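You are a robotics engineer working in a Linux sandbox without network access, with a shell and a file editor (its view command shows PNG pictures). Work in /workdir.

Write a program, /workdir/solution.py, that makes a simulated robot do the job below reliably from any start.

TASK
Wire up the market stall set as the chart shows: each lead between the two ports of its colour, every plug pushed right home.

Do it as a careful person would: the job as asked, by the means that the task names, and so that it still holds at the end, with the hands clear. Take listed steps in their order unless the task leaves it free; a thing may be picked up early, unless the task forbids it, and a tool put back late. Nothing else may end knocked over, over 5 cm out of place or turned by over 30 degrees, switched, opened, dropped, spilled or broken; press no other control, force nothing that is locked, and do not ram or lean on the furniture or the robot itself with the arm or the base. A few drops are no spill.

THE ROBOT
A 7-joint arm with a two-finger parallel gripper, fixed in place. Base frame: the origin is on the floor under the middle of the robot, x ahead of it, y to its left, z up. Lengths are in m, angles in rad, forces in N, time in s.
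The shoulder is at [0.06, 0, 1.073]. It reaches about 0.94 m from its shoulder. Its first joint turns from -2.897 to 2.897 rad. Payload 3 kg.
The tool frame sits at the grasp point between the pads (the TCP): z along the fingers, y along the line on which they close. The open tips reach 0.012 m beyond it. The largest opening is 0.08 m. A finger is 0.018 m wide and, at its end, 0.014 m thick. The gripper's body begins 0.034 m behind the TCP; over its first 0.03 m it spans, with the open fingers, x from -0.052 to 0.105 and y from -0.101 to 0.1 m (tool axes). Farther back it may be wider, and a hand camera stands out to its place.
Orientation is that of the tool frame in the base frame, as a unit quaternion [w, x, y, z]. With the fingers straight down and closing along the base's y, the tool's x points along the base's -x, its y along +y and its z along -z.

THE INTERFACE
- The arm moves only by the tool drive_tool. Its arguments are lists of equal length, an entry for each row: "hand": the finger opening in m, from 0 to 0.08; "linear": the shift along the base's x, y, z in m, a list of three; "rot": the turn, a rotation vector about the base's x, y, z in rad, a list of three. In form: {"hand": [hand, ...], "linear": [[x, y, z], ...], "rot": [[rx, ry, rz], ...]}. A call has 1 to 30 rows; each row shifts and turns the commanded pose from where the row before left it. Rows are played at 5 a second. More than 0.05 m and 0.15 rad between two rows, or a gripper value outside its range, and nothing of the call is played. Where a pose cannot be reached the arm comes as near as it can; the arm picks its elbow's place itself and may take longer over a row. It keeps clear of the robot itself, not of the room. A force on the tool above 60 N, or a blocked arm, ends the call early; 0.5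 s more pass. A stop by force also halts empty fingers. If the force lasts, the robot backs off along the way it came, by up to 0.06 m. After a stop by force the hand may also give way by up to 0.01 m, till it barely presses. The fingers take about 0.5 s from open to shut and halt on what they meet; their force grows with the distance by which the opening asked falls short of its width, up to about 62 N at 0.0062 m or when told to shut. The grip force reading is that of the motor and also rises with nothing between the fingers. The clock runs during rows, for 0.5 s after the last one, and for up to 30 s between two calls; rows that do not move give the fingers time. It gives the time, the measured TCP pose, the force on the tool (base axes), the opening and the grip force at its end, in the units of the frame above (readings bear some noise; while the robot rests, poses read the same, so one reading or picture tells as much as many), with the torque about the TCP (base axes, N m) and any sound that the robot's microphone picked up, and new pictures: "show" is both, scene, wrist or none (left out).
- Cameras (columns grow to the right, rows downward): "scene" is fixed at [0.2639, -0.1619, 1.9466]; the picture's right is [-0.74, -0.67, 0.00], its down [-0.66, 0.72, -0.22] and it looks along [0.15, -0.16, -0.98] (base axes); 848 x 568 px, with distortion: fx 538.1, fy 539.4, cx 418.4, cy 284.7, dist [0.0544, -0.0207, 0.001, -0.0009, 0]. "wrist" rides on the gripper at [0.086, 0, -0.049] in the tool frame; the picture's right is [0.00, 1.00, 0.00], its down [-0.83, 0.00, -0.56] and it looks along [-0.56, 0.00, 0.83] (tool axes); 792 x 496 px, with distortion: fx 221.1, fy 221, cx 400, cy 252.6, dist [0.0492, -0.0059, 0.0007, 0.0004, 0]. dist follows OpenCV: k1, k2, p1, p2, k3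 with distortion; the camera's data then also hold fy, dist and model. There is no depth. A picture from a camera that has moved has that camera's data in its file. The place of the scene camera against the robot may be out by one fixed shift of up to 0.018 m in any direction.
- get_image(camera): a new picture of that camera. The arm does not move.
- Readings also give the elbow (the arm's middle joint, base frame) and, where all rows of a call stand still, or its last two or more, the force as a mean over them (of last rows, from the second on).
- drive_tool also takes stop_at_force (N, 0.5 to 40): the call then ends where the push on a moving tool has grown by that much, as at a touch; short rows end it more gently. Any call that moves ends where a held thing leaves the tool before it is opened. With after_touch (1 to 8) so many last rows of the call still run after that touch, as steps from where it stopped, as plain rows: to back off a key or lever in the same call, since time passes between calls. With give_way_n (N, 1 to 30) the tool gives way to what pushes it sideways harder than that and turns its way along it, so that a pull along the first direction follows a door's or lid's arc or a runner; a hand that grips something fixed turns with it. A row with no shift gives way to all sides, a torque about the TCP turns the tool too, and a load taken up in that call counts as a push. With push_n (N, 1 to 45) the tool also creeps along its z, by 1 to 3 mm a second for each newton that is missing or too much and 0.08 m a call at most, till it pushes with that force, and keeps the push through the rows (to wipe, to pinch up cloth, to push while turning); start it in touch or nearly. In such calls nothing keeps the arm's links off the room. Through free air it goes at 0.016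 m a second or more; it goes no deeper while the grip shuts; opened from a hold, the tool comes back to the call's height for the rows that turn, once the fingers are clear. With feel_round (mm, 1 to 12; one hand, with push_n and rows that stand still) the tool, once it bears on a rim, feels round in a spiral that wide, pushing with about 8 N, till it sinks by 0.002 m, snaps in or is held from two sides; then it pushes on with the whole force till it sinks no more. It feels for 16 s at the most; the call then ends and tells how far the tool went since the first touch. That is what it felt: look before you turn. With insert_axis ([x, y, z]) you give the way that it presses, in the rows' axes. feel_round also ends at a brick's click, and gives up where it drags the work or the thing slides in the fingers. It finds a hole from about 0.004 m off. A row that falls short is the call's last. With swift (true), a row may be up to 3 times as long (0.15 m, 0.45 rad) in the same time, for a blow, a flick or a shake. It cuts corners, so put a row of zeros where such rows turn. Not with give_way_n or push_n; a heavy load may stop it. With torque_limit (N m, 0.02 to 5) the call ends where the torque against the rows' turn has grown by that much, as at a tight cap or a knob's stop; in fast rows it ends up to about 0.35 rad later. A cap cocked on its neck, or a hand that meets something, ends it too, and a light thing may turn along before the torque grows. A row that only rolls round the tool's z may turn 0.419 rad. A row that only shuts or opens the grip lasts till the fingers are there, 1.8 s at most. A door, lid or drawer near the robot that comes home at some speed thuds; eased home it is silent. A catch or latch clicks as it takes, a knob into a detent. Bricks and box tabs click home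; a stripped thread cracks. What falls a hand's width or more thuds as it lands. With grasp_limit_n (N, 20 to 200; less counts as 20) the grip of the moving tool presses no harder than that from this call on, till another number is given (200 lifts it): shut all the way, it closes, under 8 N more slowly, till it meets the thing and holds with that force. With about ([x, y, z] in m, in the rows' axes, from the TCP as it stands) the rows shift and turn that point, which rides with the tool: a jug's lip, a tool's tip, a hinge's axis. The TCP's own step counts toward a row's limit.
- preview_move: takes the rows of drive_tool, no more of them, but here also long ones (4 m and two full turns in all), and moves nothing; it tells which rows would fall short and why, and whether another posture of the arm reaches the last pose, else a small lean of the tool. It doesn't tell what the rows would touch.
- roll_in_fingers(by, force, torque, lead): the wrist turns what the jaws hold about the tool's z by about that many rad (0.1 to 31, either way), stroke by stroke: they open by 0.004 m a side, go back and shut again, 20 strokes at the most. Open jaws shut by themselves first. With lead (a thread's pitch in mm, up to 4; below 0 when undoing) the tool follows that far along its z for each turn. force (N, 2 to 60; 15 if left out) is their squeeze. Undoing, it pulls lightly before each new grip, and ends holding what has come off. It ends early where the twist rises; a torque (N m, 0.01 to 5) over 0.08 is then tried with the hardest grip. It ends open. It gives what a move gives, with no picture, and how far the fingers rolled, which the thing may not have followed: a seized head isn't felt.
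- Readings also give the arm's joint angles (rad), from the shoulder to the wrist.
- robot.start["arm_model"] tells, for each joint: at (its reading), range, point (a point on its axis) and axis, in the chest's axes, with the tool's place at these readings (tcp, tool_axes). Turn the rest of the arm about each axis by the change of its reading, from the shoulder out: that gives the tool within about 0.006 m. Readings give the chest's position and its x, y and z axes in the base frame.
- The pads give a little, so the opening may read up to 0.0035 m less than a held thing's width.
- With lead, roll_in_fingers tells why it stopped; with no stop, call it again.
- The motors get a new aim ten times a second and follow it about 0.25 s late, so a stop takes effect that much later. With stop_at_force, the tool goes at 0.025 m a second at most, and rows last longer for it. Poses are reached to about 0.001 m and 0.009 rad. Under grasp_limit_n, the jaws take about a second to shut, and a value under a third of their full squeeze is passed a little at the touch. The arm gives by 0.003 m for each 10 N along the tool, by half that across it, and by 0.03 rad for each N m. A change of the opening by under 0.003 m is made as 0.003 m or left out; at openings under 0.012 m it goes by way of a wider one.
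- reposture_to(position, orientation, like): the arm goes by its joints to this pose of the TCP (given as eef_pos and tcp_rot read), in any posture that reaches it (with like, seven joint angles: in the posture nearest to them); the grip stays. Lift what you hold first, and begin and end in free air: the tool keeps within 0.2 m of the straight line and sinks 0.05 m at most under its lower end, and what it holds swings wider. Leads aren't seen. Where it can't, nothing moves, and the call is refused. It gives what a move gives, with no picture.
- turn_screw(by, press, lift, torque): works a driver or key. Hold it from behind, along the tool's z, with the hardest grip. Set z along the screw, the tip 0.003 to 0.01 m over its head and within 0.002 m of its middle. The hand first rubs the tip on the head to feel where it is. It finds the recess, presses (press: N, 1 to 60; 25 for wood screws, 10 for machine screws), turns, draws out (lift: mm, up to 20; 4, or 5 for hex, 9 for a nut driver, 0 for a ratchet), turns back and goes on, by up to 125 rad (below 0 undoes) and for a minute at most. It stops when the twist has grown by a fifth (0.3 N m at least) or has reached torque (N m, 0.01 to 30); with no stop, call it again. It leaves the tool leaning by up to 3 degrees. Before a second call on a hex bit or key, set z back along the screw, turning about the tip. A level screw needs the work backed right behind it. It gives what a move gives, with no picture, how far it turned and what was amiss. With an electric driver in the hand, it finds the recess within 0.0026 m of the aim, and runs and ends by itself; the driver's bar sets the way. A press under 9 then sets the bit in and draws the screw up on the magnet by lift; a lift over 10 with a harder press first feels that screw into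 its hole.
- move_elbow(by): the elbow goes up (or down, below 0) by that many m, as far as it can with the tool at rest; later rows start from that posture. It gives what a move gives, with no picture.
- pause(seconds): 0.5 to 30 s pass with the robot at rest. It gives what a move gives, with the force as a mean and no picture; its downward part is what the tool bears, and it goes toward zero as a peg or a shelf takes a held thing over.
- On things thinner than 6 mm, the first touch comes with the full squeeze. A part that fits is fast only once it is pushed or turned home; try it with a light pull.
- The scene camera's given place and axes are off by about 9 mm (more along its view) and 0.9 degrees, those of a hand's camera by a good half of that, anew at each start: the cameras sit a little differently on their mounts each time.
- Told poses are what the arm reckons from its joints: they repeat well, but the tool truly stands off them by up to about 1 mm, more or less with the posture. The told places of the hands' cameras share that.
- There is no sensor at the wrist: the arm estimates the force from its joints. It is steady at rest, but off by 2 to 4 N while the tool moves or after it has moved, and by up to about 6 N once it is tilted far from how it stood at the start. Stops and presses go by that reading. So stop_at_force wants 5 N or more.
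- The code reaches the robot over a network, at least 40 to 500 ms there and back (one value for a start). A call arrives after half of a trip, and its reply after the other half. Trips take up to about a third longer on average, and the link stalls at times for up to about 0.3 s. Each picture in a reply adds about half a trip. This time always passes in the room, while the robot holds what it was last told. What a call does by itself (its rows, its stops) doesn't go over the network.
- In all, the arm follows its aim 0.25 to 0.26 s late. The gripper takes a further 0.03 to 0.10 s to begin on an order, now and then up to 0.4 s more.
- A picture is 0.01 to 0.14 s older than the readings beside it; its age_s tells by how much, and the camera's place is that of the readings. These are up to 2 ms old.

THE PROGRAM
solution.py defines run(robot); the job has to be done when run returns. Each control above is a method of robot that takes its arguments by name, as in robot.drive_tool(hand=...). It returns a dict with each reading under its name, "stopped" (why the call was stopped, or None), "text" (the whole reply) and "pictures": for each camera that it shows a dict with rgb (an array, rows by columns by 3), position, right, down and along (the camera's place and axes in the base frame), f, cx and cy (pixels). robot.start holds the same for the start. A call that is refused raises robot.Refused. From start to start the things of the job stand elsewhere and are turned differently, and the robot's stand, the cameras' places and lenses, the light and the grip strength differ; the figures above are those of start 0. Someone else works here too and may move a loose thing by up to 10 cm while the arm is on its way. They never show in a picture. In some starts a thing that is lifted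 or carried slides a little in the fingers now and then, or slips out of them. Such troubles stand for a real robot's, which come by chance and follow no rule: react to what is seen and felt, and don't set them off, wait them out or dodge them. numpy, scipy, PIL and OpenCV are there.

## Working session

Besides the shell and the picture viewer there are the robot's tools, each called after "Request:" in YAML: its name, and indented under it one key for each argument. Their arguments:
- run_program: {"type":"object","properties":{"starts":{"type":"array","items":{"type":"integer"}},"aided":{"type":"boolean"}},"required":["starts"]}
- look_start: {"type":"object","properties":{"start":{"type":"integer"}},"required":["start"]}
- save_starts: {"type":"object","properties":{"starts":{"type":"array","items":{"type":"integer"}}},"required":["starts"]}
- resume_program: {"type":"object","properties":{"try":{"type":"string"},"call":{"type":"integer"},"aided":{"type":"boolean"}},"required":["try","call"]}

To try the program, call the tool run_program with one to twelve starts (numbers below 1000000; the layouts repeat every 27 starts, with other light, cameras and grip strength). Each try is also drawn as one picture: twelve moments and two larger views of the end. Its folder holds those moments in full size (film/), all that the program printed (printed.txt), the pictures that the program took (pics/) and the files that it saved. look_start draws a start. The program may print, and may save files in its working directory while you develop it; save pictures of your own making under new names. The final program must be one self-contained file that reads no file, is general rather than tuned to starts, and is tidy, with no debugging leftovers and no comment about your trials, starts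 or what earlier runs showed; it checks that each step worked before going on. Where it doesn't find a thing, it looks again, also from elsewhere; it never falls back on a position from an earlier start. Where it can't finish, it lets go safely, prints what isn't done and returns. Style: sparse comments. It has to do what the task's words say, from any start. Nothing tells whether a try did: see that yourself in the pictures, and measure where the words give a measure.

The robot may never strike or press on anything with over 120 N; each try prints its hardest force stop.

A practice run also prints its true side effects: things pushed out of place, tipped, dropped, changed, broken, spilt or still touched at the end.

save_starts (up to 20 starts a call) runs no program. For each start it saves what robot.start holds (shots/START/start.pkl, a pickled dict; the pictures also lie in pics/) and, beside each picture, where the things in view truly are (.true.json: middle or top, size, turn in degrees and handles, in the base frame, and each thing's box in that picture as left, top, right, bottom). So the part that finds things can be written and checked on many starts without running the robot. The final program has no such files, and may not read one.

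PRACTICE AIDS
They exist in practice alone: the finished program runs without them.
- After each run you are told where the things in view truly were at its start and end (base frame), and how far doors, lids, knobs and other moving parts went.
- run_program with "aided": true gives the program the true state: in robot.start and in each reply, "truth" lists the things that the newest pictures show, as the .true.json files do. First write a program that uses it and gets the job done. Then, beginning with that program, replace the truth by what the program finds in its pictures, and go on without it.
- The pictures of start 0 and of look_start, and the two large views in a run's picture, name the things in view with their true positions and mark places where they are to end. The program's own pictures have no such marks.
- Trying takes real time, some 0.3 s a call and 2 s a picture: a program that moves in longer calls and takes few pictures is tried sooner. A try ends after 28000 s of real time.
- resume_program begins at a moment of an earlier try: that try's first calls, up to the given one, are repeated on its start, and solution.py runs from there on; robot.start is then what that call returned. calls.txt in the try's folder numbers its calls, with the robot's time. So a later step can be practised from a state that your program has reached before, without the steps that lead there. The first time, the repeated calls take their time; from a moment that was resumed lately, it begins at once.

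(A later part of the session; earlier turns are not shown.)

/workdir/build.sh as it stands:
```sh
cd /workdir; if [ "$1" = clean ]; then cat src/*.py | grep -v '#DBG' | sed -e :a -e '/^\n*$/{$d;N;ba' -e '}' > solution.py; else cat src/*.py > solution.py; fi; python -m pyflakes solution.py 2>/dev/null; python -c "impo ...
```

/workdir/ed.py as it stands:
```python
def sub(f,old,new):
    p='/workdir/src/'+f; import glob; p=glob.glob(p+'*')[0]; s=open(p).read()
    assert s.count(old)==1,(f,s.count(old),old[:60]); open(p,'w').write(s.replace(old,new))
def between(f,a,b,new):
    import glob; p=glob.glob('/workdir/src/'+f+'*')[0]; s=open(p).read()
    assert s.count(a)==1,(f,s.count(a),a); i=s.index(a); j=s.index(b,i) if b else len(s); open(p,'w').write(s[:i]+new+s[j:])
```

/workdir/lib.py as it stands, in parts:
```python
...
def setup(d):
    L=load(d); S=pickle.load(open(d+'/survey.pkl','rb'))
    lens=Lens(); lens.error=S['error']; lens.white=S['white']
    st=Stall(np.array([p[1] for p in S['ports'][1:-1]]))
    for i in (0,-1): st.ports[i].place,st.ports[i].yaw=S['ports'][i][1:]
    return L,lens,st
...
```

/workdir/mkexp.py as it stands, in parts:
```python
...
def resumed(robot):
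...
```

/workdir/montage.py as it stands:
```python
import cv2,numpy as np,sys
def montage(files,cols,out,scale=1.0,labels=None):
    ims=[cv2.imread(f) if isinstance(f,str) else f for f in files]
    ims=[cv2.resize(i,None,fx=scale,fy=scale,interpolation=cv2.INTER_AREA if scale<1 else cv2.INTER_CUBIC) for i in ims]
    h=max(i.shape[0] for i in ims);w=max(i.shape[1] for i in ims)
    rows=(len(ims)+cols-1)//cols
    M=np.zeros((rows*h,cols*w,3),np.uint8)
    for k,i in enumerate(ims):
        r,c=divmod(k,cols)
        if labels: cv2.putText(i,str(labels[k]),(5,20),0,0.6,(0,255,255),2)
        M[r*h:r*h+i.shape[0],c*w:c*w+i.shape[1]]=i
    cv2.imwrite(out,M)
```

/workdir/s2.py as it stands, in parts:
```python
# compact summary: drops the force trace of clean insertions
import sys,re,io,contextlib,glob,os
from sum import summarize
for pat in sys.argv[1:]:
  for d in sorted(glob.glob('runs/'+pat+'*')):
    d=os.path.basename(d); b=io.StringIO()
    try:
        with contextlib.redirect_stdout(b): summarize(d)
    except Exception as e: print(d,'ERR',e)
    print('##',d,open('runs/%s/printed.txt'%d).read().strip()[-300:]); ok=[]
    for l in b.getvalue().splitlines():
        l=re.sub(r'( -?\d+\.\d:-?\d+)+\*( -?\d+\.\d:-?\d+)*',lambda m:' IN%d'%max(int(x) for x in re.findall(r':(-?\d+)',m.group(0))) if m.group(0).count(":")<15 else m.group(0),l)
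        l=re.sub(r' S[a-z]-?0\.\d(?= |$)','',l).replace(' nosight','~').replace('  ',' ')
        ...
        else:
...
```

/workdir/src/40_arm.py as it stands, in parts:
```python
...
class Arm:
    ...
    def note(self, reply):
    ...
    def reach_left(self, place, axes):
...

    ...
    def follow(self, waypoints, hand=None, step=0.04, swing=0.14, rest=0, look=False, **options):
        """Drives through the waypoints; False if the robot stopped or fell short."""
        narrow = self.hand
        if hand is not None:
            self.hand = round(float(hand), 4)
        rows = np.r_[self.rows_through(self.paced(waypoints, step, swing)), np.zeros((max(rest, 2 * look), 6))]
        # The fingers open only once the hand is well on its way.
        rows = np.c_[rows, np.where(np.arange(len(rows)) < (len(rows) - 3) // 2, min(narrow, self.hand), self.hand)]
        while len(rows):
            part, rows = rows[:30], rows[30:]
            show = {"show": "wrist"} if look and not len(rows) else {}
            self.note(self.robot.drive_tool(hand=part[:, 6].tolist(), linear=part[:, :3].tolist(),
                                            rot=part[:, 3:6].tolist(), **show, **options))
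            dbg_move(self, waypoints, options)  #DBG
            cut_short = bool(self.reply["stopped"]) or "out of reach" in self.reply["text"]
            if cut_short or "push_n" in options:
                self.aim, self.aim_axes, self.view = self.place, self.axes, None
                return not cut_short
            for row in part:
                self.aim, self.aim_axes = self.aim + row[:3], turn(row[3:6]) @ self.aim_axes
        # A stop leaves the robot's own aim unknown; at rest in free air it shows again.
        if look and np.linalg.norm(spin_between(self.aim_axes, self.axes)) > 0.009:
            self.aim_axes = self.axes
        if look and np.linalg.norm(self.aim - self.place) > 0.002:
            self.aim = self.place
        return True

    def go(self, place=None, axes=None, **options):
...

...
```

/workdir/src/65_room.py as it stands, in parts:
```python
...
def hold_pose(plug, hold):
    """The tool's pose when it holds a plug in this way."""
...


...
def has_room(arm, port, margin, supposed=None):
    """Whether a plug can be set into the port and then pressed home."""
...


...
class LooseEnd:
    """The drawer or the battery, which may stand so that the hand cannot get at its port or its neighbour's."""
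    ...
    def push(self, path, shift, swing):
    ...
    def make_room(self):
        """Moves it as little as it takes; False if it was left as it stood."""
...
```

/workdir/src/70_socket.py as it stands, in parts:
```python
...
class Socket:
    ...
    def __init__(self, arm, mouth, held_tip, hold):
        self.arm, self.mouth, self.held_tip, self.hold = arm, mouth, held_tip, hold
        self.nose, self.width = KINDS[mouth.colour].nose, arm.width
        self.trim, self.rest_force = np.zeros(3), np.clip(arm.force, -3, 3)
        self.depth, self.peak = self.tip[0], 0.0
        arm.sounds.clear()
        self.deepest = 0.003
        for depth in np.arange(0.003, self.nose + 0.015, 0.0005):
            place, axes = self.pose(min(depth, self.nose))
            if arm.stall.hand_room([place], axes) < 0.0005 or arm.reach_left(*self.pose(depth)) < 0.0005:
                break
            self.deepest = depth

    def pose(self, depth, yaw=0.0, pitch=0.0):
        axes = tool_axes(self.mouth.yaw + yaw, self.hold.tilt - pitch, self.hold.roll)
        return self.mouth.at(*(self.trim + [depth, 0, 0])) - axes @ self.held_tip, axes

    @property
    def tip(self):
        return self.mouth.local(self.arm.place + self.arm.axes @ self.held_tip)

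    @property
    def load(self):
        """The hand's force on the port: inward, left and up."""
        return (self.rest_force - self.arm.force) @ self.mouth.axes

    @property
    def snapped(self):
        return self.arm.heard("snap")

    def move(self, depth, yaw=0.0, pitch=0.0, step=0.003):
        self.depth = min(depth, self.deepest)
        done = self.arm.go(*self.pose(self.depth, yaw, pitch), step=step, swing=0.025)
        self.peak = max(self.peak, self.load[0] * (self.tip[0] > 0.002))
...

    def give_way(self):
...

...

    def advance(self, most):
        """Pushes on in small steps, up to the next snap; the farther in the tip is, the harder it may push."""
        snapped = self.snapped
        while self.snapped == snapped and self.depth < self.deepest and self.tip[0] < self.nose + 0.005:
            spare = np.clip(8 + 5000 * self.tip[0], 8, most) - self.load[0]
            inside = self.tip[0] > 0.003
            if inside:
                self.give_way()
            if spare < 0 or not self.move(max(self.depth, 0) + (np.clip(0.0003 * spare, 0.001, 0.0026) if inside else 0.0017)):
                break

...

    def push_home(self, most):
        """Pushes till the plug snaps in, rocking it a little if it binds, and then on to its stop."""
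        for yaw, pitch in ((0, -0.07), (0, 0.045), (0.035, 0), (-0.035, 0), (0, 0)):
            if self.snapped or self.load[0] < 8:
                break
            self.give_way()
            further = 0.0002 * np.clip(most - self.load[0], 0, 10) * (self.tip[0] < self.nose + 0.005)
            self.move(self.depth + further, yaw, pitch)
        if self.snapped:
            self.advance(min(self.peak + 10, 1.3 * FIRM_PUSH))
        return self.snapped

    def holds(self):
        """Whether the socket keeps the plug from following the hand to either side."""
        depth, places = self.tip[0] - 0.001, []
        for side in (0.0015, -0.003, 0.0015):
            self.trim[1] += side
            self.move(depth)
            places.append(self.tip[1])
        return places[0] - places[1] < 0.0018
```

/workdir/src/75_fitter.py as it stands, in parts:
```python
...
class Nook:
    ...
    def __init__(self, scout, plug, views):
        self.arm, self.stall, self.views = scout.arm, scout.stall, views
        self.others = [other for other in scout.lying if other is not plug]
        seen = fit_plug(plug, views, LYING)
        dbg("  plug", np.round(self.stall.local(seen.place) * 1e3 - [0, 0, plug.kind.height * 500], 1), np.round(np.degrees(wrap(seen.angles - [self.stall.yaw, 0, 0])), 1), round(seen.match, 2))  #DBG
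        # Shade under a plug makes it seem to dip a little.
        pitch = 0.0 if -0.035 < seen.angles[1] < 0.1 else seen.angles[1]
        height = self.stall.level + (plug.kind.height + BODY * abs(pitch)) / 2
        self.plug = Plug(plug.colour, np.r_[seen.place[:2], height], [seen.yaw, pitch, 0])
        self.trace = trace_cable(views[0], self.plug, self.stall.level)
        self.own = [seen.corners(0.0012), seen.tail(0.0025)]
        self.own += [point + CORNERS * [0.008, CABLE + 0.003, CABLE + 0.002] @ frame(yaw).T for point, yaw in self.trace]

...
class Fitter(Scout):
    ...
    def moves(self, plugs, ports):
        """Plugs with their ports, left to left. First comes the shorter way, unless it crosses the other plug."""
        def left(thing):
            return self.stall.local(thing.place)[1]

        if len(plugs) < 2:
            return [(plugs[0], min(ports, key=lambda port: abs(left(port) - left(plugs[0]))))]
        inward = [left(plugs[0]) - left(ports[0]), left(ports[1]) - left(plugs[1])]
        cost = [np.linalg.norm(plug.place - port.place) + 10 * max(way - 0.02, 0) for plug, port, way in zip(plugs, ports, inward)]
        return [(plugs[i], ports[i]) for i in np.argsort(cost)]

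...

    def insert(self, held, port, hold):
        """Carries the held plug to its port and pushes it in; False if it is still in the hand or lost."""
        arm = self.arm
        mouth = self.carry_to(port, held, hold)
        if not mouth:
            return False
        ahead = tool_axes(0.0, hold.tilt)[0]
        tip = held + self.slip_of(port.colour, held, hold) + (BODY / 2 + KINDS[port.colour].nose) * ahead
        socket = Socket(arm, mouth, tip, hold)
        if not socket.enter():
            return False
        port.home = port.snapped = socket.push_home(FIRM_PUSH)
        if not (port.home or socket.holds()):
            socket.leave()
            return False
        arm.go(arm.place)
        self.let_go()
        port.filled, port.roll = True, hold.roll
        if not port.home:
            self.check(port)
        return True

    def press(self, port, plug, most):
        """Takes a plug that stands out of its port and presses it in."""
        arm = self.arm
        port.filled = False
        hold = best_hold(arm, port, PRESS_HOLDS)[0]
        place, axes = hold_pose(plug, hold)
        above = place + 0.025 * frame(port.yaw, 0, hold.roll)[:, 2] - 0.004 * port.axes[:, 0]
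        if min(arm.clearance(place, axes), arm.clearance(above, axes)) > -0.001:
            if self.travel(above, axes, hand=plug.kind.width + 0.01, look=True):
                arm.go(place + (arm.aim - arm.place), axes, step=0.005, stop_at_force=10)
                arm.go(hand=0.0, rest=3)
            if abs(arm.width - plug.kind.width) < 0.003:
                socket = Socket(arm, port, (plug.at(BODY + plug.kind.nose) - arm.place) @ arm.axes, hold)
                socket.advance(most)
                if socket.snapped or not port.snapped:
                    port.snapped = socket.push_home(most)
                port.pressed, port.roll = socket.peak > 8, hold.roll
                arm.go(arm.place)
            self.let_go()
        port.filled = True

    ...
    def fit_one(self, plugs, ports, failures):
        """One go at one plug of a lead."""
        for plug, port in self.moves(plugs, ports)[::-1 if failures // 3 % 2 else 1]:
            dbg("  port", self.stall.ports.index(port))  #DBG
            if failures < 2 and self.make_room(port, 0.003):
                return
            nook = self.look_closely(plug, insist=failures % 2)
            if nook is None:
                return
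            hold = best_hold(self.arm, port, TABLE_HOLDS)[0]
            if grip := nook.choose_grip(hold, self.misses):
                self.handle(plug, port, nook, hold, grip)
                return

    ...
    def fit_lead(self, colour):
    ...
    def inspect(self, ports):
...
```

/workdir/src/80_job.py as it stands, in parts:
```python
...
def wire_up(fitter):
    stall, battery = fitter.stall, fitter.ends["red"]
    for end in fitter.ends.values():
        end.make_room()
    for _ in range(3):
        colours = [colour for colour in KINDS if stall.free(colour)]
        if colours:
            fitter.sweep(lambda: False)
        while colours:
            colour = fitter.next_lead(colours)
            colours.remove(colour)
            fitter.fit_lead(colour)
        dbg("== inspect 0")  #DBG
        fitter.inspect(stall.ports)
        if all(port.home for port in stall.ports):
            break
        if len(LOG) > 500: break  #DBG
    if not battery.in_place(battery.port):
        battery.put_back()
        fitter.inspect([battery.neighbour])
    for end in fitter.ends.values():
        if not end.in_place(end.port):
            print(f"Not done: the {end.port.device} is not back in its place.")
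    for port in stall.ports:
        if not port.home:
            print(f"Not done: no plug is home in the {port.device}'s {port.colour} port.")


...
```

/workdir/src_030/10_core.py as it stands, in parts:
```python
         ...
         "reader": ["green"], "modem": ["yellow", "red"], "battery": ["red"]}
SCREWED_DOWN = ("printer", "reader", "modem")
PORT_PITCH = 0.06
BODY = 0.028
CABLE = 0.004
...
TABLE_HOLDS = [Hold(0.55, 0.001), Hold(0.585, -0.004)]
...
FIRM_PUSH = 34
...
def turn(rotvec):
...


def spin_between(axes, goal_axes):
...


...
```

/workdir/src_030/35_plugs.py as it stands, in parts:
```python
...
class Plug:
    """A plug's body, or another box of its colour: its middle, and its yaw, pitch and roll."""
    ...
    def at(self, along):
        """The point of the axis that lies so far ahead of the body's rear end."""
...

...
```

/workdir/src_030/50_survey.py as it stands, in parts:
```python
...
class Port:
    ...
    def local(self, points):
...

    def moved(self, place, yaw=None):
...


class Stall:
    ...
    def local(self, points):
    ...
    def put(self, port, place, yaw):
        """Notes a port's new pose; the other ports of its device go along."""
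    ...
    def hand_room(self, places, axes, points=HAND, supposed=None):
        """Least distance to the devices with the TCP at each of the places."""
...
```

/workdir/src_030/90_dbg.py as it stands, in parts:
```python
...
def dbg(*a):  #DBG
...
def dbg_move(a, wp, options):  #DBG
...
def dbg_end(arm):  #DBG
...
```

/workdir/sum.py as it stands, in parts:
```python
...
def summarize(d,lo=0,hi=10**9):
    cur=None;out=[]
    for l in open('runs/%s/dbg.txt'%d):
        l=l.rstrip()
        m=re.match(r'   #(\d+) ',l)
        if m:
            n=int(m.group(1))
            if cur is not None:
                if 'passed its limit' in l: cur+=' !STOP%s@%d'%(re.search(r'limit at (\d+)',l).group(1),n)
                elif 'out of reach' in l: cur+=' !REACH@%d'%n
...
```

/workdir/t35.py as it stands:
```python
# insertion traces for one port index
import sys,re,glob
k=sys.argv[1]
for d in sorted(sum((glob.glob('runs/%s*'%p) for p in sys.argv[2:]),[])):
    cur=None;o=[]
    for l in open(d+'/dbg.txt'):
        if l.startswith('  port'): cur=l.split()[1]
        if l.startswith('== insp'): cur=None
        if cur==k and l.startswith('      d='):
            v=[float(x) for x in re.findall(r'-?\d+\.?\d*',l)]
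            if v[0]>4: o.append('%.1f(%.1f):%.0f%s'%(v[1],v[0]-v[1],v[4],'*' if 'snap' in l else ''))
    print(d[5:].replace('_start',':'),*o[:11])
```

```bash
cd /workdir && cat > e.py <<'E'
from ed import *
sub('75','''        # Shade under a plug makes it seem to dip a little.
        pitch = 0.0 if -0.035 < seen.angles[1] < 0.1 else seen.angles[1]
''','''        # A plug dips only where something props it up, and then by more than it seems to.
        propped = seen.place[2] - self.stall.level > plug.kind.height / 2 + 0.0018
        pitch = propped * (seen.angles[1] + np.copysign(0.035, seen.angles[1]))
''')
sub('75','''        """Plugs with their ports, left to left. First comes the shorter way, unless it crosses the other plug."""
''','''        """Plugs with their ports, left to left. First comes an open port near by, unless the way crosses the other plug."""
''')
sub('75','''        cost = [np.linalg.norm(plug.place - port.place) + 10 * max(way - 0.02, 0) for plug, port, way in zip(plugs, ports, inward)]
''','''        cost = [np.linalg.norm(plug.place - port.place) + 10 * max(way - 0.02, 0) - 0.3 * has_room(self.arm, port, 0.001)
                for plug, port, way in zip(plugs, ports, inward)]
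''')
sub('75','''self.make_room(port, 0.003):''','''self.make_room(port, 0.001 if port.device == "drawer" else 0.003):''')
sub('80','''    for end in fitter.ends.values():
        end.make_room()
''','''    battery.make_room()
''')
between('40','''        while len(rows):
''','''    def go(''','''        if not self.play(rows, look, **options):
            return False
        dbg_move(self, waypoints, options)  #DBG
        # A stop leaves the robot's own aim unknown; at rest in free air it shows again.
        if look and np.linalg.norm(spin_between(self.aim_axes, self.axes)) > 0.009:
            self.aim_axes = self.axes
        if look and np.linalg.norm(self.aim - self.place) > 0.002:
            self.aim = self.place
        return True

    def play(self, rows, look=False, **options):
        """A row holds a shift, a turn and an opening."""
        while len(rows):
            part, rows = rows[:30], rows[30:]
            show = {"show": "wrist"} if look and not len(rows) else {}
            self.note(self.robot.drive_tool(hand=part[:, 6].tolist(), linear=part[:, :3].tolist(),
                                            rot=part[:, 3:6].tolist(), **show, **options))
            if self.reply["stopped"] or "out of reach" in self.reply["text"]:
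                dbg_move(self, [(self.place,)], options)  #DBG
                self.aim, self.aim_axes, self.view = self.place, self.axes, None
                return False
            for row in part:
                self.aim, self.aim_axes = self.aim + row[:3], turn(row[3:6]) @ self.aim_axes
        return True

''')
between('70','''        arm.sounds.clear()
''','''    def pose(''','''        self.deepest = self.room_ahead()
        arm.sounds.clear()

    def room_ahead(self):
        """The depth up to which the hand keeps off the devices and within reach."""
        arm = self.arm
        supposed = self.mouth if self.mouth.device in LOOSE else None
        for depth in np.arange(0.0035, self.nose + 0.0155, 0.0005):
            place, axes = self.pose(min(depth, self.nose))
            if min(arm.stall.hand_room([place], axes, supposed=supposed), arm.reach_left(*self.pose(depth))) < 0.0005:
                break
        return depth - 0.0005

''')
sub('10','''SCREWED_DOWN = ("printer", "reader", "modem")
''','''SCREWED_DOWN = ("printer", "reader", "modem")
LOOSE = ("drawer", "battery")
''')
between('70','''    def advance(''','''            spare =''','''    @property
    def past_home(self):
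        return self.tip[0] > self.nose + 0.003

    def advance(self, most):
        """Pushes on in small steps, up to the next snap; the farther in the tip is, the harder it may push."""
        snapped = self.snapped
        while self.snapped == snapped and self.depth < self.deepest and not self.past_home:
''')
between('70','''    def push_home(''','''    def holds(''','''    def catch_up(self):
        """Notes how far the device has slid ahead of the plug."""
        slid = max(self.tip[0] + 0.002 - self.nose, 0.0)
        self.mouth = self.mouth.moved(self.mouth.at(slid))
        self.depth -= slid
        self.deepest = self.room_ahead()

    def jab(self, stroke):
        """A device that slides off under a steady push is too slow to get away from a short, quick one."""
        arm = self.arm
        self.catch_up()
        place, axes = self.pose(self.nose + 0.005)
        if min(arm.stall.hand_room([place], axes, supposed=self.mouth.moved(None)), arm.reach_left(place, axes)) < 0:
            return False
        self.move(self.depth - 0.006, step=0.007)
        dbg("  JAB")  #DBG
        done = arm.play(np.array([[*(way * self.mouth.axes[:, 0]), 0, 0, 0, arm.hand] for way in (stroke, 0.009 - stroke)]).round(4))
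        self.move(self.depth + 0.009)
        self.catch_up()
        return done

    def push_home(self, most):
        """Pushes till the plug snaps in, rocking it a little if it binds, and then on to its stop."""
        for yaw, pitch in ((0, -0.07), (0, 0.045), (0.035, 0), (-0.035, 0), (0, 0)):
            if self.snapped or self.load[0] < 6:
                break
            self.give_way()
            self.move(self.depth + 0.0002 * np.clip(most - self.load[0], 0, 10) * (not self.past_home), yaw, pitch)
        if self.mouth.device in LOOSE and self.past_home:
            for stroke in (0.018, 0.022, 0.026):
                if self.snapped or not self.jab(stroke):
                    break
            self.catch_up()
        if self.snapped:
            bound = self.peak > 18
            self.advance(min(self.peak + 10, 1.3 * FIRM_PUSH))
            for pitch in (-0.07, 0.03, 0) * bound:
                self.move(self.depth, pitch=pitch)
        return self.snapped

''')
sub('70','bound = self.peak > 18','bound = bool(self.peak > 18)')
sub('75','''        if not (port.home or socket.holds()):
''','''        self.follow_device(port, socket)
        if not (port.home or socket.holds()):
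''')
sub('75','''                port.pressed, port.roll = socket.peak > 8, hold.roll
''','''                port.pressed, port.roll = socket.peak > 8, hold.roll
                self.follow_device(port, socket)
''')
sub('75','''    def insert(self''','''    def follow_device(self, port, socket):
        if port.device in LOOSE:
            self.stall.put(port, socket.mouth.place, port.yaw)

    def insert(self''')
E
python e.py; grep -n "push_n" src/*; sh build.sh; python lint.py | grep -v "unused local"; python s2.py 036; grep -n "" runs/036*/calls.txt | sed -n 1,3p; wc -l runs/036*/calls.txt; head -3 runs/037*/calls.txt; ls runs/037*
```

```text
1912 solution.py
undefined set()
unused set()
unread attrs {'score', 'grown', 'off'}
long lines 3
## 036_start7 Not done: no plug is home in the drawer's orange port.
#41 r0.>9 (-170,-195|-13,4) h(1.2 m0.7) IN15
   r8d:45 y7:27 y5:25 g6:37 g4:23 b3:23 b2:26
#208 o0.>1 (-89,348|58,2) Dkk4/Dkk4~ h(-3.4 m0.2) 2.0:0 3.0:1 3.4:5 5.5:5 7.2:8 7.5:17 8.5:20 8.6:27 8.7:32 8.7:32 11.1:26 11.5:34 14.5:25* 14.1:33 14.1:33
#235 o0.>0 (-172,418|54,2) 1.5:2 2.9:4 3.9:4 7.0:5 7.8:8 10.5:8 12.8:8 16.1:8 18.7:8 18.7:1 17.5:-3 17.5:-2 So5.4 8.0:10 10.2:9 13.0:9 15.4:6 18.1:10 18.8:7 So5.3 8.3:9 10.9:10 12.1:10 13.7:4 So5.7 7.9:8 8.5:9 9.2:3 So5.0
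#297 i0 So5.2 So4.3 So4.6 So5.4 8.0:1 So4.8 Sr1.7 Sr2.0 8.8:6 10.3:11 13.1:12 14.7:14 17.5:14 Sr1.3
#345 i0 Sy0.5(m0.99 0.79) So1.1 So4.5 So5.3 7.7:0 So5.2 7.4:7 So5.6 7.3:7 So5.2
#380 i0 So4.9 So5.6 7.1:2 So5.7 7.5:6 So5.3 So5.2 handle 0.6496115326881409 -6.00000000000 handle 0.6574956774711609 -14.0 [ 0.1929 END ?obbgygyrr 780.4 425
1:1 1.8 s drive_tool
2:2 4.9 s drive_tool
3:3 7.5 s drive_tool
436 runs/036_start7/calls.txt
1 1.8 s drive_tool
2 4.9 s drive_tool
3 7.5 s drive_tool
calls.txt
film
film.png
printed.txt
solution.py
```

```bash
cd /workdir && python - <<'E'
from ed import *
sub('75','self.stall.put(port, socket.mouth.place, port.yaw)','self.stall.put(port, port.at(port.local(socket.mouth.place)[0]), port.yaw)')
E
cat mkexp.py; ls exp* 2>/dev/null; grep -n "#23[2-6] " runs/036*/dbg.txt | cut -c1-120; grep -n "^loose\|^push" runs/036*/dbg.txt
```

```text
# mkexp.py RUNDIR EXPFILE : solution.py = src + survey literal + experiment
import sys,pickle,glob,numpy as np
S=pickle.load(open(sys.argv[1]+'/survey.pkl','rb'))
src=''.join(open(f).read() for f in sorted(glob.glob('src/*.py')))
src+='''
def resumed(robot):
    arm=Arm(robot); dbg_start(arm)
    arm.lens.error=np.array(%r); arm.lens.white=np.array(%r)
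    P=%r
    stall=Stall(np.array([p[0] for p in P[1:-1]]))
    for i in (0,-1): stall.ports[i].place,stall.ports[i].yaw=np.array(P[i][0]),P[i][1]
    STATE.update(stall=stall,arm=arm); arm.stall=stall
    if robot.start["grip_force"]>10: arm.hand=0.0
    return arm,stall
'''%(S['error'].tolist(),S['white'].tolist(),[(p[1].tolist(),float(p[2])) for p in S['ports']])
open('solution.py','w').write(src+open(sys.argv[2]).read())
exp1.py
exp2.py
exp3.py
exp4.py
exp5.py
exp6.py
exp7.py
exp8.py
423:   #232 t=415.1 [0.8583 0.0716 0.7782] err [ 0.   0.2 -0.2] F [-1.8  2.8  0.2] w 0.0138 58.0   
424:   #233 t=416.6 [0.8584 0.0715 0.7783] err [ 0.1  0.1 -0.1] F [-1.51  2.09  0.35] w 0.0229 0.2   
425:   #234 t=417.8 [0.849  0.0776 0.8246] err [-0.2 -0.1 -0.5] F [-1.5  0.   0.9] w 0.0229 0.0   
427:   #235 t=421.5 [0.7639 0.2073 0.8458] err [-0.3  0.   0.3] F [-2.2   2.48 -0.72] w 0.0798 0.0 P  
430:   #236 t=425.1 [0.7887 0.2312 0.8083] err [-0.5 -0.3  0.3] F [-2.75  2.86  0.88] w 0.0398 0.1 P  
17:loose orange 5 [-45.2 437.1  39.8] 4.054790543213402
26:push drawer 0.01 0.0 -0.05 1.6266940555764693
32:loose orange 1 [-35.4 432.4  41.4] 5.5894145732284
34:loose orange 2 [-32.5 434.1  39.9] 5.472619284926566
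47:loose red 1 [  47.1 -362.8   41.5] -2.9761108598514627
49:loose red 2 [  49.8 -361.8   40.2] -3.2061493657672098
```

```bash
cd /workdir && cat > exp9.py <<'E'
def run(robot):
    arm,stall=resumed(robot); f=Fitter(arm,stall)
    p=stall.ports[0]; stall.put(p,stall.at(-0.0325,0.4341,0.0399),stall.yaw+np.radians(5.47))
    f.ends["orange"]=LooseEnd(f,p,stall.ports[1])
    for q in stall.ports[1:]: q.filled=q.home=q.snapped=True
    try:
        f.fit_lead("orange"); f.inspect(stall.ports[:2])
    finally: dbg_end(arm)
E
python mkexp.py runs/036_start7 exp9.py; grep "417.8" runs/036*/calls.txt
```

```text
244 417.8 s drive_tool
```

Request:
resume_program:
  try: "036_start7"
  call: 244
  aided: true

```text
start 7: the program ran to its end; ended at 576 s after 98 calls; force stops 0; side effects: none; picture: runs/038_start7/film.png
truly, at the start (base frame, m): orange lead middle [0.673, 0.229, 0.734]; orange plug middle [0.805, 0.24, 0.738], turned -105.0 degrees; orange plug middle [0.772, 0.159, 0.738], turned -101.0 degrees; blue lead middle [0.638, 0.146, 0.735]; blue plug middle [0.756, 0.099, 0.735], turned -132.0 degrees; blue plug middle [0.697, 0.037, 0.736], turned -131.0 degrees; green lead middle [0.595, 0.077, 0.733]; green plug middle [0.678, -0.017, 0.735], turned -159.0 degrees; green plug middle [0.598, -0.048, 0.735], turned -159.0 degrees; yellow lead middle [0.421, -0.128, 0.733]; yellow plug middle [0.539, -0.173, 0.738], turned -131.0 degrees; yellow plug middle [0.484, -0.239, 0.738], turned -134.0 degrees; red lead middle [0.402, -0.15, 0.734]; red plug middle [0.512, -0.206, 0.736], turned -134.0 degrees; red plug middle [0.453, -0.268, 0.736], turned -137.0 degrees
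truly, at the end (base frame, m): orange lead middle [0.794, 0.146, 0.751]; orange plug middle [0.934, 0.166, 0.771], turned -115.0 degrees; orange plug middle [0.874, 0.06, 0.77], turned -124.0 degrees; blue lead middle [0.719, 0.04, 0.749]; blue plug middle [0.839, 0.012, 0.77], turned -125.0 degrees; blue plug middle [0.773, -0.082, 0.77], turned -125.0 degrees; green lead middle [0.595, -0.141, 0.75]; green plug middle [0.738, -0.132, 0.77], turned -125.0 degrees; green plug middle [0.635, -0.278, 0.77], turned -127.0 degrees; yellow lead middle [0.552, -0.212, 0.748]; yellow plug middle [0.706, -0.182, 0.77], turned -124.0 degrees; yellow plug middle [0.577, -0.366, 0.77], turned -125.0 degrees; red lead middle [0.435, -0.419, 0.751]; red plug middle [0.54, -0.414, 0.772], turned -125.0 degrees; red plug middle [0.532, -0.526, 0.77], turned -128.0 degrees; stall cash drawer middle [1.093, 0.128, 0.778], turned -118.0 degrees
```

```bash
cd /workdir && python s2.py 038; python t33.py 038; grep "JAB\|  d=" runs/038*/dbg.txt | head -40
```

```text
038_start7 ERR cannot access local variable 'n' where it is not associated with a value
## 038_start7 
038_start7   o0: 5.7 o1: 0.2 b2:-0.4 b3: nan g4: nan y5: nan g6: 1.0 y7: 0.1 r8: 1.5 r9: nan
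      d=-3.0 [-2.7 -0.3 -0.5] -0.4 0.4 -0.6 
      d=1.7 [ 1.7 -0.   0.1] 0.5 -0.4 0.7 
      d=3.4 [3.1 0.3 0.2] 2.1 1.0 -0.5 
      d=6.0 [4.9 0.4 0. ] 6.0 2.4 0.6 
      d=8.6 [7.4 0.4 0.2] 5.4 2.2 0.6 
      d=11.2 [9.  0.9 0.2] 6.5 4.1 0.8 
      d=13.8 [11.1  1.2  0.2] 7.7 2.8 -0.5 
      d=16.4 [13.7  1.5  0.1] 6.6 2.5 0.4 
      d=19.0 [15.8  1.3  0.1] 7.4 4.3 0.8 
      d=21.6 [19.   1.9 -0.1] 6.8 1.1 1.1 
      d=21.6 [20.1  1.6  0.5] 6.4 0.7 -1.5 
      d=21.6 [20.   1.4  0.2] 1.9 2.1 -1.2 
      d=10.0 [10.8  1.4  0. ] -0.4 -1.6 1.6 
      d=10.0 [9.7 0.3 0.2] -2.2 -5.3 2.2 
      d=10.0 [9.7 0.3 0.2] -0.5 -0.2 1.4 
      d=10.6 [8.5 0.  0. ] 5.9 1.5 -0.2 
      d=13.2 [10.4  0.5  0.1] 7.7 0.3 -0.9 
      d=15.8 [13.5  1.   0.1] 7.4 2.3 0.7 
      d=18.4 [15.6  0.8  0.2] 9.2 1.8 0.1 
      d=21.0 [18.2  1.1  0.1] 10.5 1.0 -0.5 
      d=21.0 [18.5  0.9  0.5] 8.1 3.8 -1.5 
      d=21.0 [19.2  1.2 -0.1] 5.9 -1.4 2.3 
      d=11.6 [10.   0.   0.1] 3.0 1.8 -0.4 
      d=14.2 [12.6  1.2  0. ] 5.2 0.8 -0.0 
      d=16.8 [12.6  1.2  0. ] 4.5 1.1 -0.0 
      d=10.6 [ 8.5 -0.2  0.4] 7.3 2.7 -2.1 
      d=12.0 [8.8 0.1 0.6] 4.8 3.5 -1.4 
      d=11.9 [ 9.3 -0.1 -0.2] 4.4 1.9 -0.5 
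      d=11.6 [ 8.9 -0.7  0.2] 5.7 4.4 -1.1 
      d=11.2 [ 8.6 -0.8  0. ] 6.9 4.0 -2.5 
      d=11.5 [ 8.7 -0.6  0.3] 6.7 3.2 -2.9 
      d=11.5 [ 8.9 -0.8 -0.1] -0.4 -2.9 2.6 
```

```bash
cd /workdir && cat > e.py <<'E'
from ed import *
sub('70','''        return self.tip[0] > self.nose + 0.003
''','''        return self.tip[0] > self.nose + (0.0005 if self.mouth.device in LOOSE and not self.snapped else 0.003)
''')
sub('70','''        slid = max(self.tip[0] + 0.002 - self.nose, 0.0)
''','''        slid = max(self.tip[0] - self.nose + 0.004 * (not self.snapped), 0.0)
''')
sub('70','''        if min(arm.stall.hand_room([place], axes, supposed=self.mouth.moved(None)), arm.reach_left(place, axes)) < 0:
''','''        if arm.stall.hand_room([place], axes, supposed=self.mouth.moved(None)) < 0:
''')
between('70','''        for yaw, pitch in ((0, -0.07), (0, 0.045)''','''        if self.snapped:
            bound''','''        if self.mouth.device in LOOSE and self.past_home:
            for stroke in (0.018, 0.022, 0.026):
                if self.snapped or not self.jab(stroke):
                    break
        for yaw, pitch in ((0, -0.07), (0, 0.045), (0.035, 0), (-0.035, 0), (0, 0)):
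            if self.snapped or self.load[0] < 8:
                break
            self.give_way()
            self.move(self.depth + 0.0002 * np.clip(most - self.load[0], 0, 10) * (not self.past_home), yaw, pitch)
''')
E
python e.py; sed -i 's/    cur=None;out=\[\]/    cur=None;out=[];n=0/' sum.py; python mkexp.py runs/036_start7 exp9.py
```

```text
(no output)
```

Request:
resume_program:
  try: "036_start7"
  call: 244
  aided: true

```text
start 7: the program ran to its end; ended at 572 s after 94 calls; force stops 0; side effects: none; picture: runs/039_start7/film.png
truly, at the start (base frame, m): orange lead middle [0.673, 0.229, 0.734]; orange plug middle [0.805, 0.24, 0.738], turned -105.0 degrees; orange plug middle [0.772, 0.159, 0.738], turned -101.0 degrees; blue lead middle [0.638, 0.146, 0.735]; blue plug middle [0.756, 0.099, 0.735], turned -132.0 degrees; blue plug middle [0.697, 0.037, 0.736], turned -131.0 degrees; green lead middle [0.595, 0.077, 0.733]; green plug middle [0.678, -0.017, 0.735], turned -159.0 degrees; green plug middle [0.598, -0.048, 0.735], turned -159.0 degrees; yellow lead middle [0.421, -0.128, 0.733]; yellow plug middle [0.539, -0.173, 0.738], turned -131.0 degrees; yellow plug middle [0.484, -0.239, 0.738], turned -134.0 degrees; red lead middle [0.402, -0.15, 0.734]; red plug middle [0.512, -0.206, 0.736], turned -134.0 degrees; red plug middle [0.453, -0.268, 0.736], turned -137.0 degrees
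truly, at the end (base frame, m): orange lead middle [0.796, 0.145, 0.75]; orange plug middle [0.936, 0.16, 0.77], turned -116.0 degrees; orange plug middle [0.874, 0.06, 0.77], turned -124.0 degrees; blue lead middle [0.72, 0.041, 0.749]; blue plug middle [0.839, 0.012, 0.77], turned -125.0 degrees; blue plug middle [0.773, -0.082, 0.77], turned -125.0 degrees; green lead middle [0.595, -0.141, 0.75]; green plug middle [0.738, -0.132, 0.77], turned -125.0 degrees; green plug middle [0.635, -0.278, 0.77], turned -127.0 degrees; yellow lead middle [0.552, -0.212, 0.748]; yellow plug middle [0.706, -0.182, 0.77], turned -124.0 degrees; yellow plug middle [0.577, -0.366, 0.77], turned -125.0 degrees; red lead middle [0.435, -0.419, 0.751]; red plug middle [0.54, -0.414, 0.772], turned -125.0 degrees; red plug middle [0.532, -0.526, 0.77], turned -128.0 degrees; stall cash drawer middle [1.095, 0.125, 0.778], turned -117.0 degrees
```

```bash
cd /workdir && python s2.py 039; python t33.py 039; grep -B1 "JAB\|  d=" runs/039*/dbg.txt | head -34 | tail -22 | cut -c1-150; cat > t.py <<'E'
from lib import *
L,lens,st=setup('runs/039_start7')
class R: start=load('runs/036_start7')[0]
arm=Arm(R); arm.stall=st
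p=st.ports[0]; st.put(p,st.at(-0.0325,0.4341,0.0399),st.yaw+np.radians(5.47))
for q in st.ports[1:]: q.filled=True
for d in (0,0.005,0.01,0.015):
    pl,ax=hold_pose(Plug('orange',p.at(-BODY/2+d),[p.yaw,0,0]),TABLE_HOLDS[0])
    print(d,st.hand_room([pl],ax,supposed=p.moved(None)),arm.reach_left(pl,ax))
E
python t.py
```

```text
## 039_start7 
#1 o0..>0 (-172,418|54,2) 1.7:2 2.8:4 3.6:4 6.6:4 7.5:9 11.0:8 13.2:7 15.7:8 6.9:-3 JAB !REACH@19 16.9:-2 9.2:7 9.2:-2 9.3:4 So4.6 8.5:8 10.9:6 13.2:7 15.7:8 7.2:-3 JAB !REACH@37 15.6:1 So4.1 8.2:5 So4.3 8.5:5 So4.6 So3.9 So4.6 8.2:10 8.9:6 So5.1 8.6:6 So5.0 8.4:-1 So5.5 END ?obbgygyrr 571.8 94
039_start7   o0: 5.1 o1: 0.2 b2:-0.4 b3: nan g4: nan y5: nan g6: 1.0 y7: 0.1 r8: 1.5 r9: nan
   #15 t=445.1 [0.8963 0.1863 0.7789] err [-1.3  1.7  0.2] F [-10.9   4.9   1.4] w 0.0138 57.9   
      d=12.9 [11.   0.8 -0.4] 8.5 0.4 -0.9 
   #16 t=445.9 [0.8982 0.1852 0.7791] err [-1.7  1.9  0.4] F [-9.9  4.5  0.5] w 0.0138 57.7   
      d=15.5 [13.2  0.9 -0.1] 7.4 0.3 0.0 
   #17 t=446.8 [0.9004 0.184  0.7791] err [-1.7  2.   0.4] F [-10.2   4.3   0.7] w 0.0138 58.1   
      d=18.1 [15.7  0.9 -0.1] 7.6 0.6 -0.2 
   #18 t=447.8 [0.8982 0.1844 0.7792] err [ 1.3 -0.6  0.5] F [ 1.3  3.7 -0.7] w 0.0138 57.8   
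      d=5.4 [6.9 0.2 0.2] -2.7 -4.5 1.2 
  JAB
--
   #20 t=449.6 [0.9059 0.1778 0.7784] err [ 1.2 -2.7 -0.3] F [ 0.7  4.5 -2.9] w 0.0138 57.9   
      d=14.4 [16.9 -1.7 -0.6] -1.8 -4.9 3.4 
   #21 t=450.4 [0.9064 0.1783 0.7784] err [-0.3 -2.8 -0.3] F [-10.7   3.1   1. ] w 0.0138 57.6   
      d=8.0 [ 9.2 -1.5 -0.6] 7.4 1.9 -0.5 
   #22 t=451.2 [0.9061 0.1777 0.7786] err [ 0.8 -0.8 -0.1] F [0.1 3.3 0.3] w 0.0138 58.0   
      d=8.0 [ 9.2 -1.6 -0.4] -1.9 -3.6 0.2 
   #23 t=452.1 [0.9063 0.178  0.7786] err [ 0.3 -1.8 -0.1] F [-7.2  2.3  1.8] w 0.0138 58.7   
      d=8.0 [ 9.3 -1.6 -0.4] 4.0 0.9 -1.3 
--
   #32 t=467.4 [0.9105 0.1758 0.7735] err [-1.9  1.7 -0.3] F [-11.5   4.    1.1] w 0.0143 57.7   
      d=11.0 [ 8.5  0.6 -0.4] 8.0 3.1 0.9 
   #33 t=468.3 [0.9125 0.1745 0.7733] err [-2.2  1.6 -0.5] F [-9.3  4.7  2.1] w 0.0143 57.8   
0 0.037487893749445174 0.002422346964909061
0.005 0.034971587983255344 -0.0010265533220620293
0.01 0.032439273795373064 -0.0044914329561406285
0.015 0.02984394717509934 -0.007972085681889785
```

```bash
cd /workdir && python t35.py 0 01 02 03 2>&1 | cut -c1-260 | tail -32
```

```text
010:16
010:17
010:18
010:19
010:20
010:21
010:22
010:24
010:25
010:26
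011:7
012:7
013:7
014:10
015:23
016:23
017:23
018:23
019:0
019:10
019:17
019:2
019:4
019:7
020:23
021:0 4.2(0.9):2 6.6(1.1):4 7.5(2.8):5 10.4(2.5):7 12.7(2.8):9* 12.7(4.1):12
021:2 5.6(0.4):3 6.6(2.0):8 7.4(3.8):11 10.9(2.9):10* 11.8(3.3):11
Traceback (most recent call last):
  File "/workdir/t35.py", line 6, in <module>
    for l in open(d+'/dbg.txt'):
             ~~~~^^^^^^^^^^^^^^
FileNotFoundError: [Errno 2] No such file or directory: 'runs/022_start2/dbg.txt'
```

```bash
cd /workdir && for r in $(ls runs | grep "^02[3-9]\|^03[0-6]"); do [ -f runs/$r/dbg.txt ] && python t35.py 0 $r 2>&1 | cut -c1-260; done | grep " "; echo; for r in $(ls runs | grep "^02[1-9]\|^03[0-6]"); do [ -f runs/$r/dbg.txt ] && python t35.py 9 $r 2>&1 | cut -c1-260; done | grep " "; cat t35.py
```

```text
025:10 4.2(0.9):3 6.0(1.7):5 7.9(2.4):8 10.2(2.7):9 12.1(3.4):10 14.4(3.7):9 17.4(3.3):11 20.1(3.2):9 21.4(3.1):9 21.7(2.8):8 22.4(2.1):5
025:17 4.8(0.3):1 6.7(1.0):2 8.1(2.2):6 10.9(2.0):6* 12.4(1.8):5
025:4 4.1(1.0):4 6.7(1.0):2 8.1(2.2):7 8.4(3.1):9 8.3(3.2):10 8.9(2.6):9 9.1(2.4):5 9.4(-1.3):-0 9.2(-1.1):-5 9.2(-1.1):-4 10.0(2.6):6
025:5 5.6(0.4):3 8.2(0.4):3 9.2(2.0):4 11.9(1.9):5 14.3(2.1):6* 14.4(3.3):10
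025:7 3.5(1.6):4 6.3(1.4):5 7.6(2.7):11 8.3(4.6):14 12.2(3.3):8* 12.2(4.5):12
025:8 5.8(0.2):4 7.5(1.1):6 10.0(1.2):6 12.2(1.6):8* 12.3(2.8):11
030:1 3.8(1.3):2 6.5(1.2):3 7.5(2.8):7 10.0(2.9):7 12.4(3.1):8* 12.5(5.6):14 12.5(6.8):16 12.6(7.7):19
030:10 4.7(1.3):2 7.9(0.7):3 8.3(2.9):5 8.3(-1.0):-4 8.3(-1.0):-4 8.3(-1.0):-4 8.2(2.6):6 9.7(3.7):12 13.1(2.9):9* 13.4(5.2):15 13.7(7.1):21
030:12 4.1(1.0):4 5.7(2.0):4 7.4(2.9):7 8.4(4.5):10 9.9(5.6):13 12.6(5.5):12* 13.3(7.4):17 13.3(9.2):22 13.3(10.2):24
030:10 4.7(1.3):2 7.9(0.7):3 8.3(2.9):5 8.3(-1.0):-4 8.3(-1.0):-4 8.3(-1.0):-4 8.2(2.6):6 9.7(3.7):12 13.1(2.9):9* 13.4(5.2):15 13.7(7.1):21
030:12 4.1(1.0):4 5.7(2.0):4 7.4(2.9):7 8.4(4.5):10 9.9(5.6):13 12.6(5.5):12* 13.3(7.4):17 13.3(9.2):22 13.3(10.2):24
030:2 3.5(1.6):5 6.3(1.4):6 7.3(3.0):10 8.1(4.8):13 11.8(3.7):9* 12.6(5.5):15 12.7(7.7):24
030:3 5.5(0.5):3 7.5(1.1):4 8.1(3.1):10 9.4(4.4):14 13.1(3.3):10* 13.1(5.9):18 13.1(7.9):21 13.1(8.9):24 13.2(9.8):26
030:6 4.2(0.9):2 6.9(0.8):2 7.9(2.4):5 9.0(3.9):12 12.9(2.6):10* 13.4(4.7):15 13.6(6.5):21 13.7(7.4):22 14.5(7.6):22
030:7 4.1(1.0):3 6.9(0.8):4 8.4(1.9):8 8.6(4.3):13 12.8(2.7):9* 13.3(4.8):15 13.3(7.3):23 13.9(7.7):24
030:9 4.6(0.5):2 6.6(1.1):3 8.1(2.2):7 10.3(2.6):7 12.4(3.1):8* 13.4(4.7):13 14.9(4.6):12 16.4(4.6):13
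036:7 3.9(1.2):4 7.0(0.7):5 7.8(2.5):8 10.5(2.4):8 12.8(2.7):8 16.1(2.0):8 18.7(2.0):8 18.7(-1.0):1 17.5(0.2):-3 17.5(0.2):-2 8.0(2.2):10

021:0 4.0(1.1):6 5.1(2.6):11 7.3(3.0):12 10.1(2.8):12*
021:2 3.9(1.2):5 5.6(2.1):9 6.5(3.8):15 8.9(4.0):15 10.5(5.0):19*
025:10 4.4(0.7):0 5.3(2.4):5 6.0(4.3):8 8.7(4.2):9 10.7(4.8):13*
025:17 4.2(0.9):4 6.3(1.4):7 8.8(1.5):6* 10.2(1.4):7
025:4 3.4(1.7):7 4.3(3.4):11 7.7(2.6):11*
025:5 3.7(1.4):6 4.9(2.8):9 8.0(2.3):7* 9.0(2.6):9
025:7 3.6(1.5):4 4.2(3.5):10 6.3(4.0):12 7.3(5.6):15 8.9(6.6):23 10.7(7.4):23 12.3(8.4):24 13.0(8.5):24 18.6(2.9):12 19.3(2.2):4* 19.6(1.9):7
025:8 5.1(0.9):3 6.7(1.9):6 8.5(2.7):9 10.2(3.6):11*
030:1 1.8(3.3):14 5.3(1.5):7 7.1(2.3):10 9.6(2.4):12* 9.6(5.0):19 9.8(5.8):23
030:10 2.8(2.3):6 5.2(1.6):5 6.0(3.4):9 7.7(4.3):11 10.3(4.3):12* 10.3(6.9):18 10.2(8.3):23
030:12 4.5(1.5):4 6.1(2.5):8 6.9(4.3):12 10.5(3.3):9* 11.7(4.7):14 11.7(7.0):19 11.7(8.0):22
030:10 2.8(2.3):6 5.2(1.6):5 6.0(3.4):9 7.7(4.3):11 10.3(4.3):12* 10.3(6.9):18 10.2(8.3):23
030:12 4.5(1.5):4 6.1(2.5):8 6.9(4.3):12 10.5(3.3):9* 11.7(4.7):14 11.7(7.0):19 11.7(8.0):22
030:2 2.2(2.9):7 4.2(2.6):8 5.5(3.9):13 7.4(4.6):14 9.5(5.1):17* 9.5(7.7):27
030:3 4.1(1.9):6 6.2(2.4):10 8.8(2.4):10* 9.6(4.2):14 9.6(6.3):20 9.6(7.3):22
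030:6 3.6(1.5):7 5.1(2.6):9 7.2(3.1):11 9.6(3.3):10* 9.7(5.8):20 10.2(6.3):21
030:7 2.0(3.1):11 5.0(1.8):10 6.0(3.4):15 9.7(2.3):11* 11.0(3.6):16 13.9(3.3):14
030:9 3.7(1.4):6 5.2(2.5):8 7.2(3.1):8 9.3(3.6):10* 9.4(6.1):18 9.4(7.1):17 10.6(6.9):19 12.0(6.5):18 13.2(6.3):18
036:7 4.0(1.1):6 4.7(3.0):8 6.0(4.3):14 10.3(2.6):8* 11.8(3.7):13 14.1(4.0):15 16.8(3.9):12
# insertion traces for one port index
import sys,re,glob
k=sys.argv[1]
for d in sorted(sum((glob.glob('runs/%s*'%p) for p in sys.argv[2:]),[])):
    cur=None;o=[]
    for l in open(d+'/dbg.txt'):
        if l.startswith('  port'): cur=l.split()[1]
        if l.startswith('== insp'): cur=None
        if cur==k and l.startswith('      d='):
            v=[float(x) for x in re.findall(r'-?\d+\.?\d*',l)]
            if v[0]>4: o.append('%.1f(%.1f):%.0f%s'%(v[1],v[0]-v[1],v[4],'*' if 'snap' in l else ''))
    print(d[5:].replace('_start',':'),*o[:11])
```

```bash
cd /workdir && sh build.sh; python lint.py | grep -v "unused local"
```

```text
1911 solution.py
undefined set()
unused set()
unread attrs {'off', 'grown', 'score'}
long lines 3
```

Request:
run_program:
  starts: [11]
  aided: true

```text
start 11: the program ran to its end; ended at 418 s after 249 calls; force stops 0; side effects: none; picture: runs/040_start11/film.png
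truly, at the start (base frame, m): orange lead middle [0.665, -0.062, 0.739]; orange plug middle [0.73, -0.171, 0.744], turned -169.0 degrees; orange plug middle [0.645, -0.187, 0.744], turned -169.0 degrees; blue lead middle [0.61, -0.193, 0.739]; blue plug middle [0.706, -0.274, 0.741], turned -151.0 degrees; blue plug middle [0.631, -0.317, 0.741], turned -150.0 degrees; green lead middle [0.335, -0.399, 0.739]; green plug middle [0.463, -0.411, 0.741], turned -116.0 degrees; green plug middle [0.419, -0.489, 0.741], turned -113.0 degrees; yellow lead middle [0.264, -0.458, 0.74]; yellow plug middle [0.348, -0.562, 0.744], turned -155.0 degrees; yellow plug middle [0.268, -0.576, 0.744], turned -157.0 degrees; red lead middle [0.165, -0.505, 0.74]; red plug middle [0.226, -0.61, 0.742], turned -172.0 degrees; red plug middle [0.142, -0.634, 0.742], turned -172.0 degrees; stall till middle [0.617, -0.532, 0.865], turned -144.0 degrees
truly, at the end (base frame, m): orange lead middle [0.739, -0.181, 0.755]; orange plug middle [0.865, -0.241, 0.776], turned -139.0 degrees; orange plug middle [0.748, -0.312, 0.777], turned -144.0 degrees; blue lead middle [0.586, -0.283, 0.755]; blue plug middle [0.698, -0.344, 0.775], turned -147.0 degrees; blue plug middle [0.605, -0.412, 0.776], turned -144.0 degrees; green lead middle [0.432, -0.417, 0.757]; green plug middle [0.556, -0.447, 0.776], turned -144.0 degrees; green plug middle [0.409, -0.552, 0.776], turned -145.0 degrees; yellow lead middle [0.346, -0.475, 0.755]; yellow plug middle [0.508, -0.484, 0.776], turned -143.0 degrees; yellow plug middle [0.325, -0.614, 0.776], turned -145.0 degrees; red lead middle [0.213, -0.582, 0.758]; red plug middle [0.275, -0.648, 0.776], turned -144.0 degrees; red plug middle [0.194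, -0.726, 0.776], turned -145.0 degrees; stall till middle [0.617, -0.532, 0.865], turned -144.0 degrees
```

```bash
cd /workdir; python s2.py 040; python t33.py 040
```

```text
## 040_start11 
   g6:22 g4:24
#57 b0 !REACH@57 !REACH@58 UNW.>3 (-76,218|-6,2) IN19
#78 b0.>2 (-69,304|-13,2) D100/Dkk4 IN24
#100 o0.>0 (-137,382|1,2) ~~~ L IN18
#121 o0.>1 (-154,212|-61,5) DRAW48 1.9:1 2.7:2 3.8:3 6.0:7 6.2:12 7.4:16 8.0:22 8.1:30 8.1:32 8.4:34 8.4:36 12.8:24* 12.5:34 12.5:40 12.6:43 12.7:40 12.5:42 12.6:40
   y7:23
#171 y0.>5 (-43,-147|-33,0) Dk4/Dk4 IN19
#191 r0.>8 (-65,-280|-52,1) Dkk4/Dkk4~ IN24
#211 r0.>9 (-103,-361|-53,3) Dk4/Dk4 IN15
#231 i0 Sg1.1 So1.4 END oobbgygyrr 418.2 240
040_start11  o0: 0.1 o1: 0.3 b2: 1.3 b3: 0.1 g4: 0.1 y5:-0.0 g6: 0.2 y7: 0.9 r8: 0.4 r9:-0.1
```

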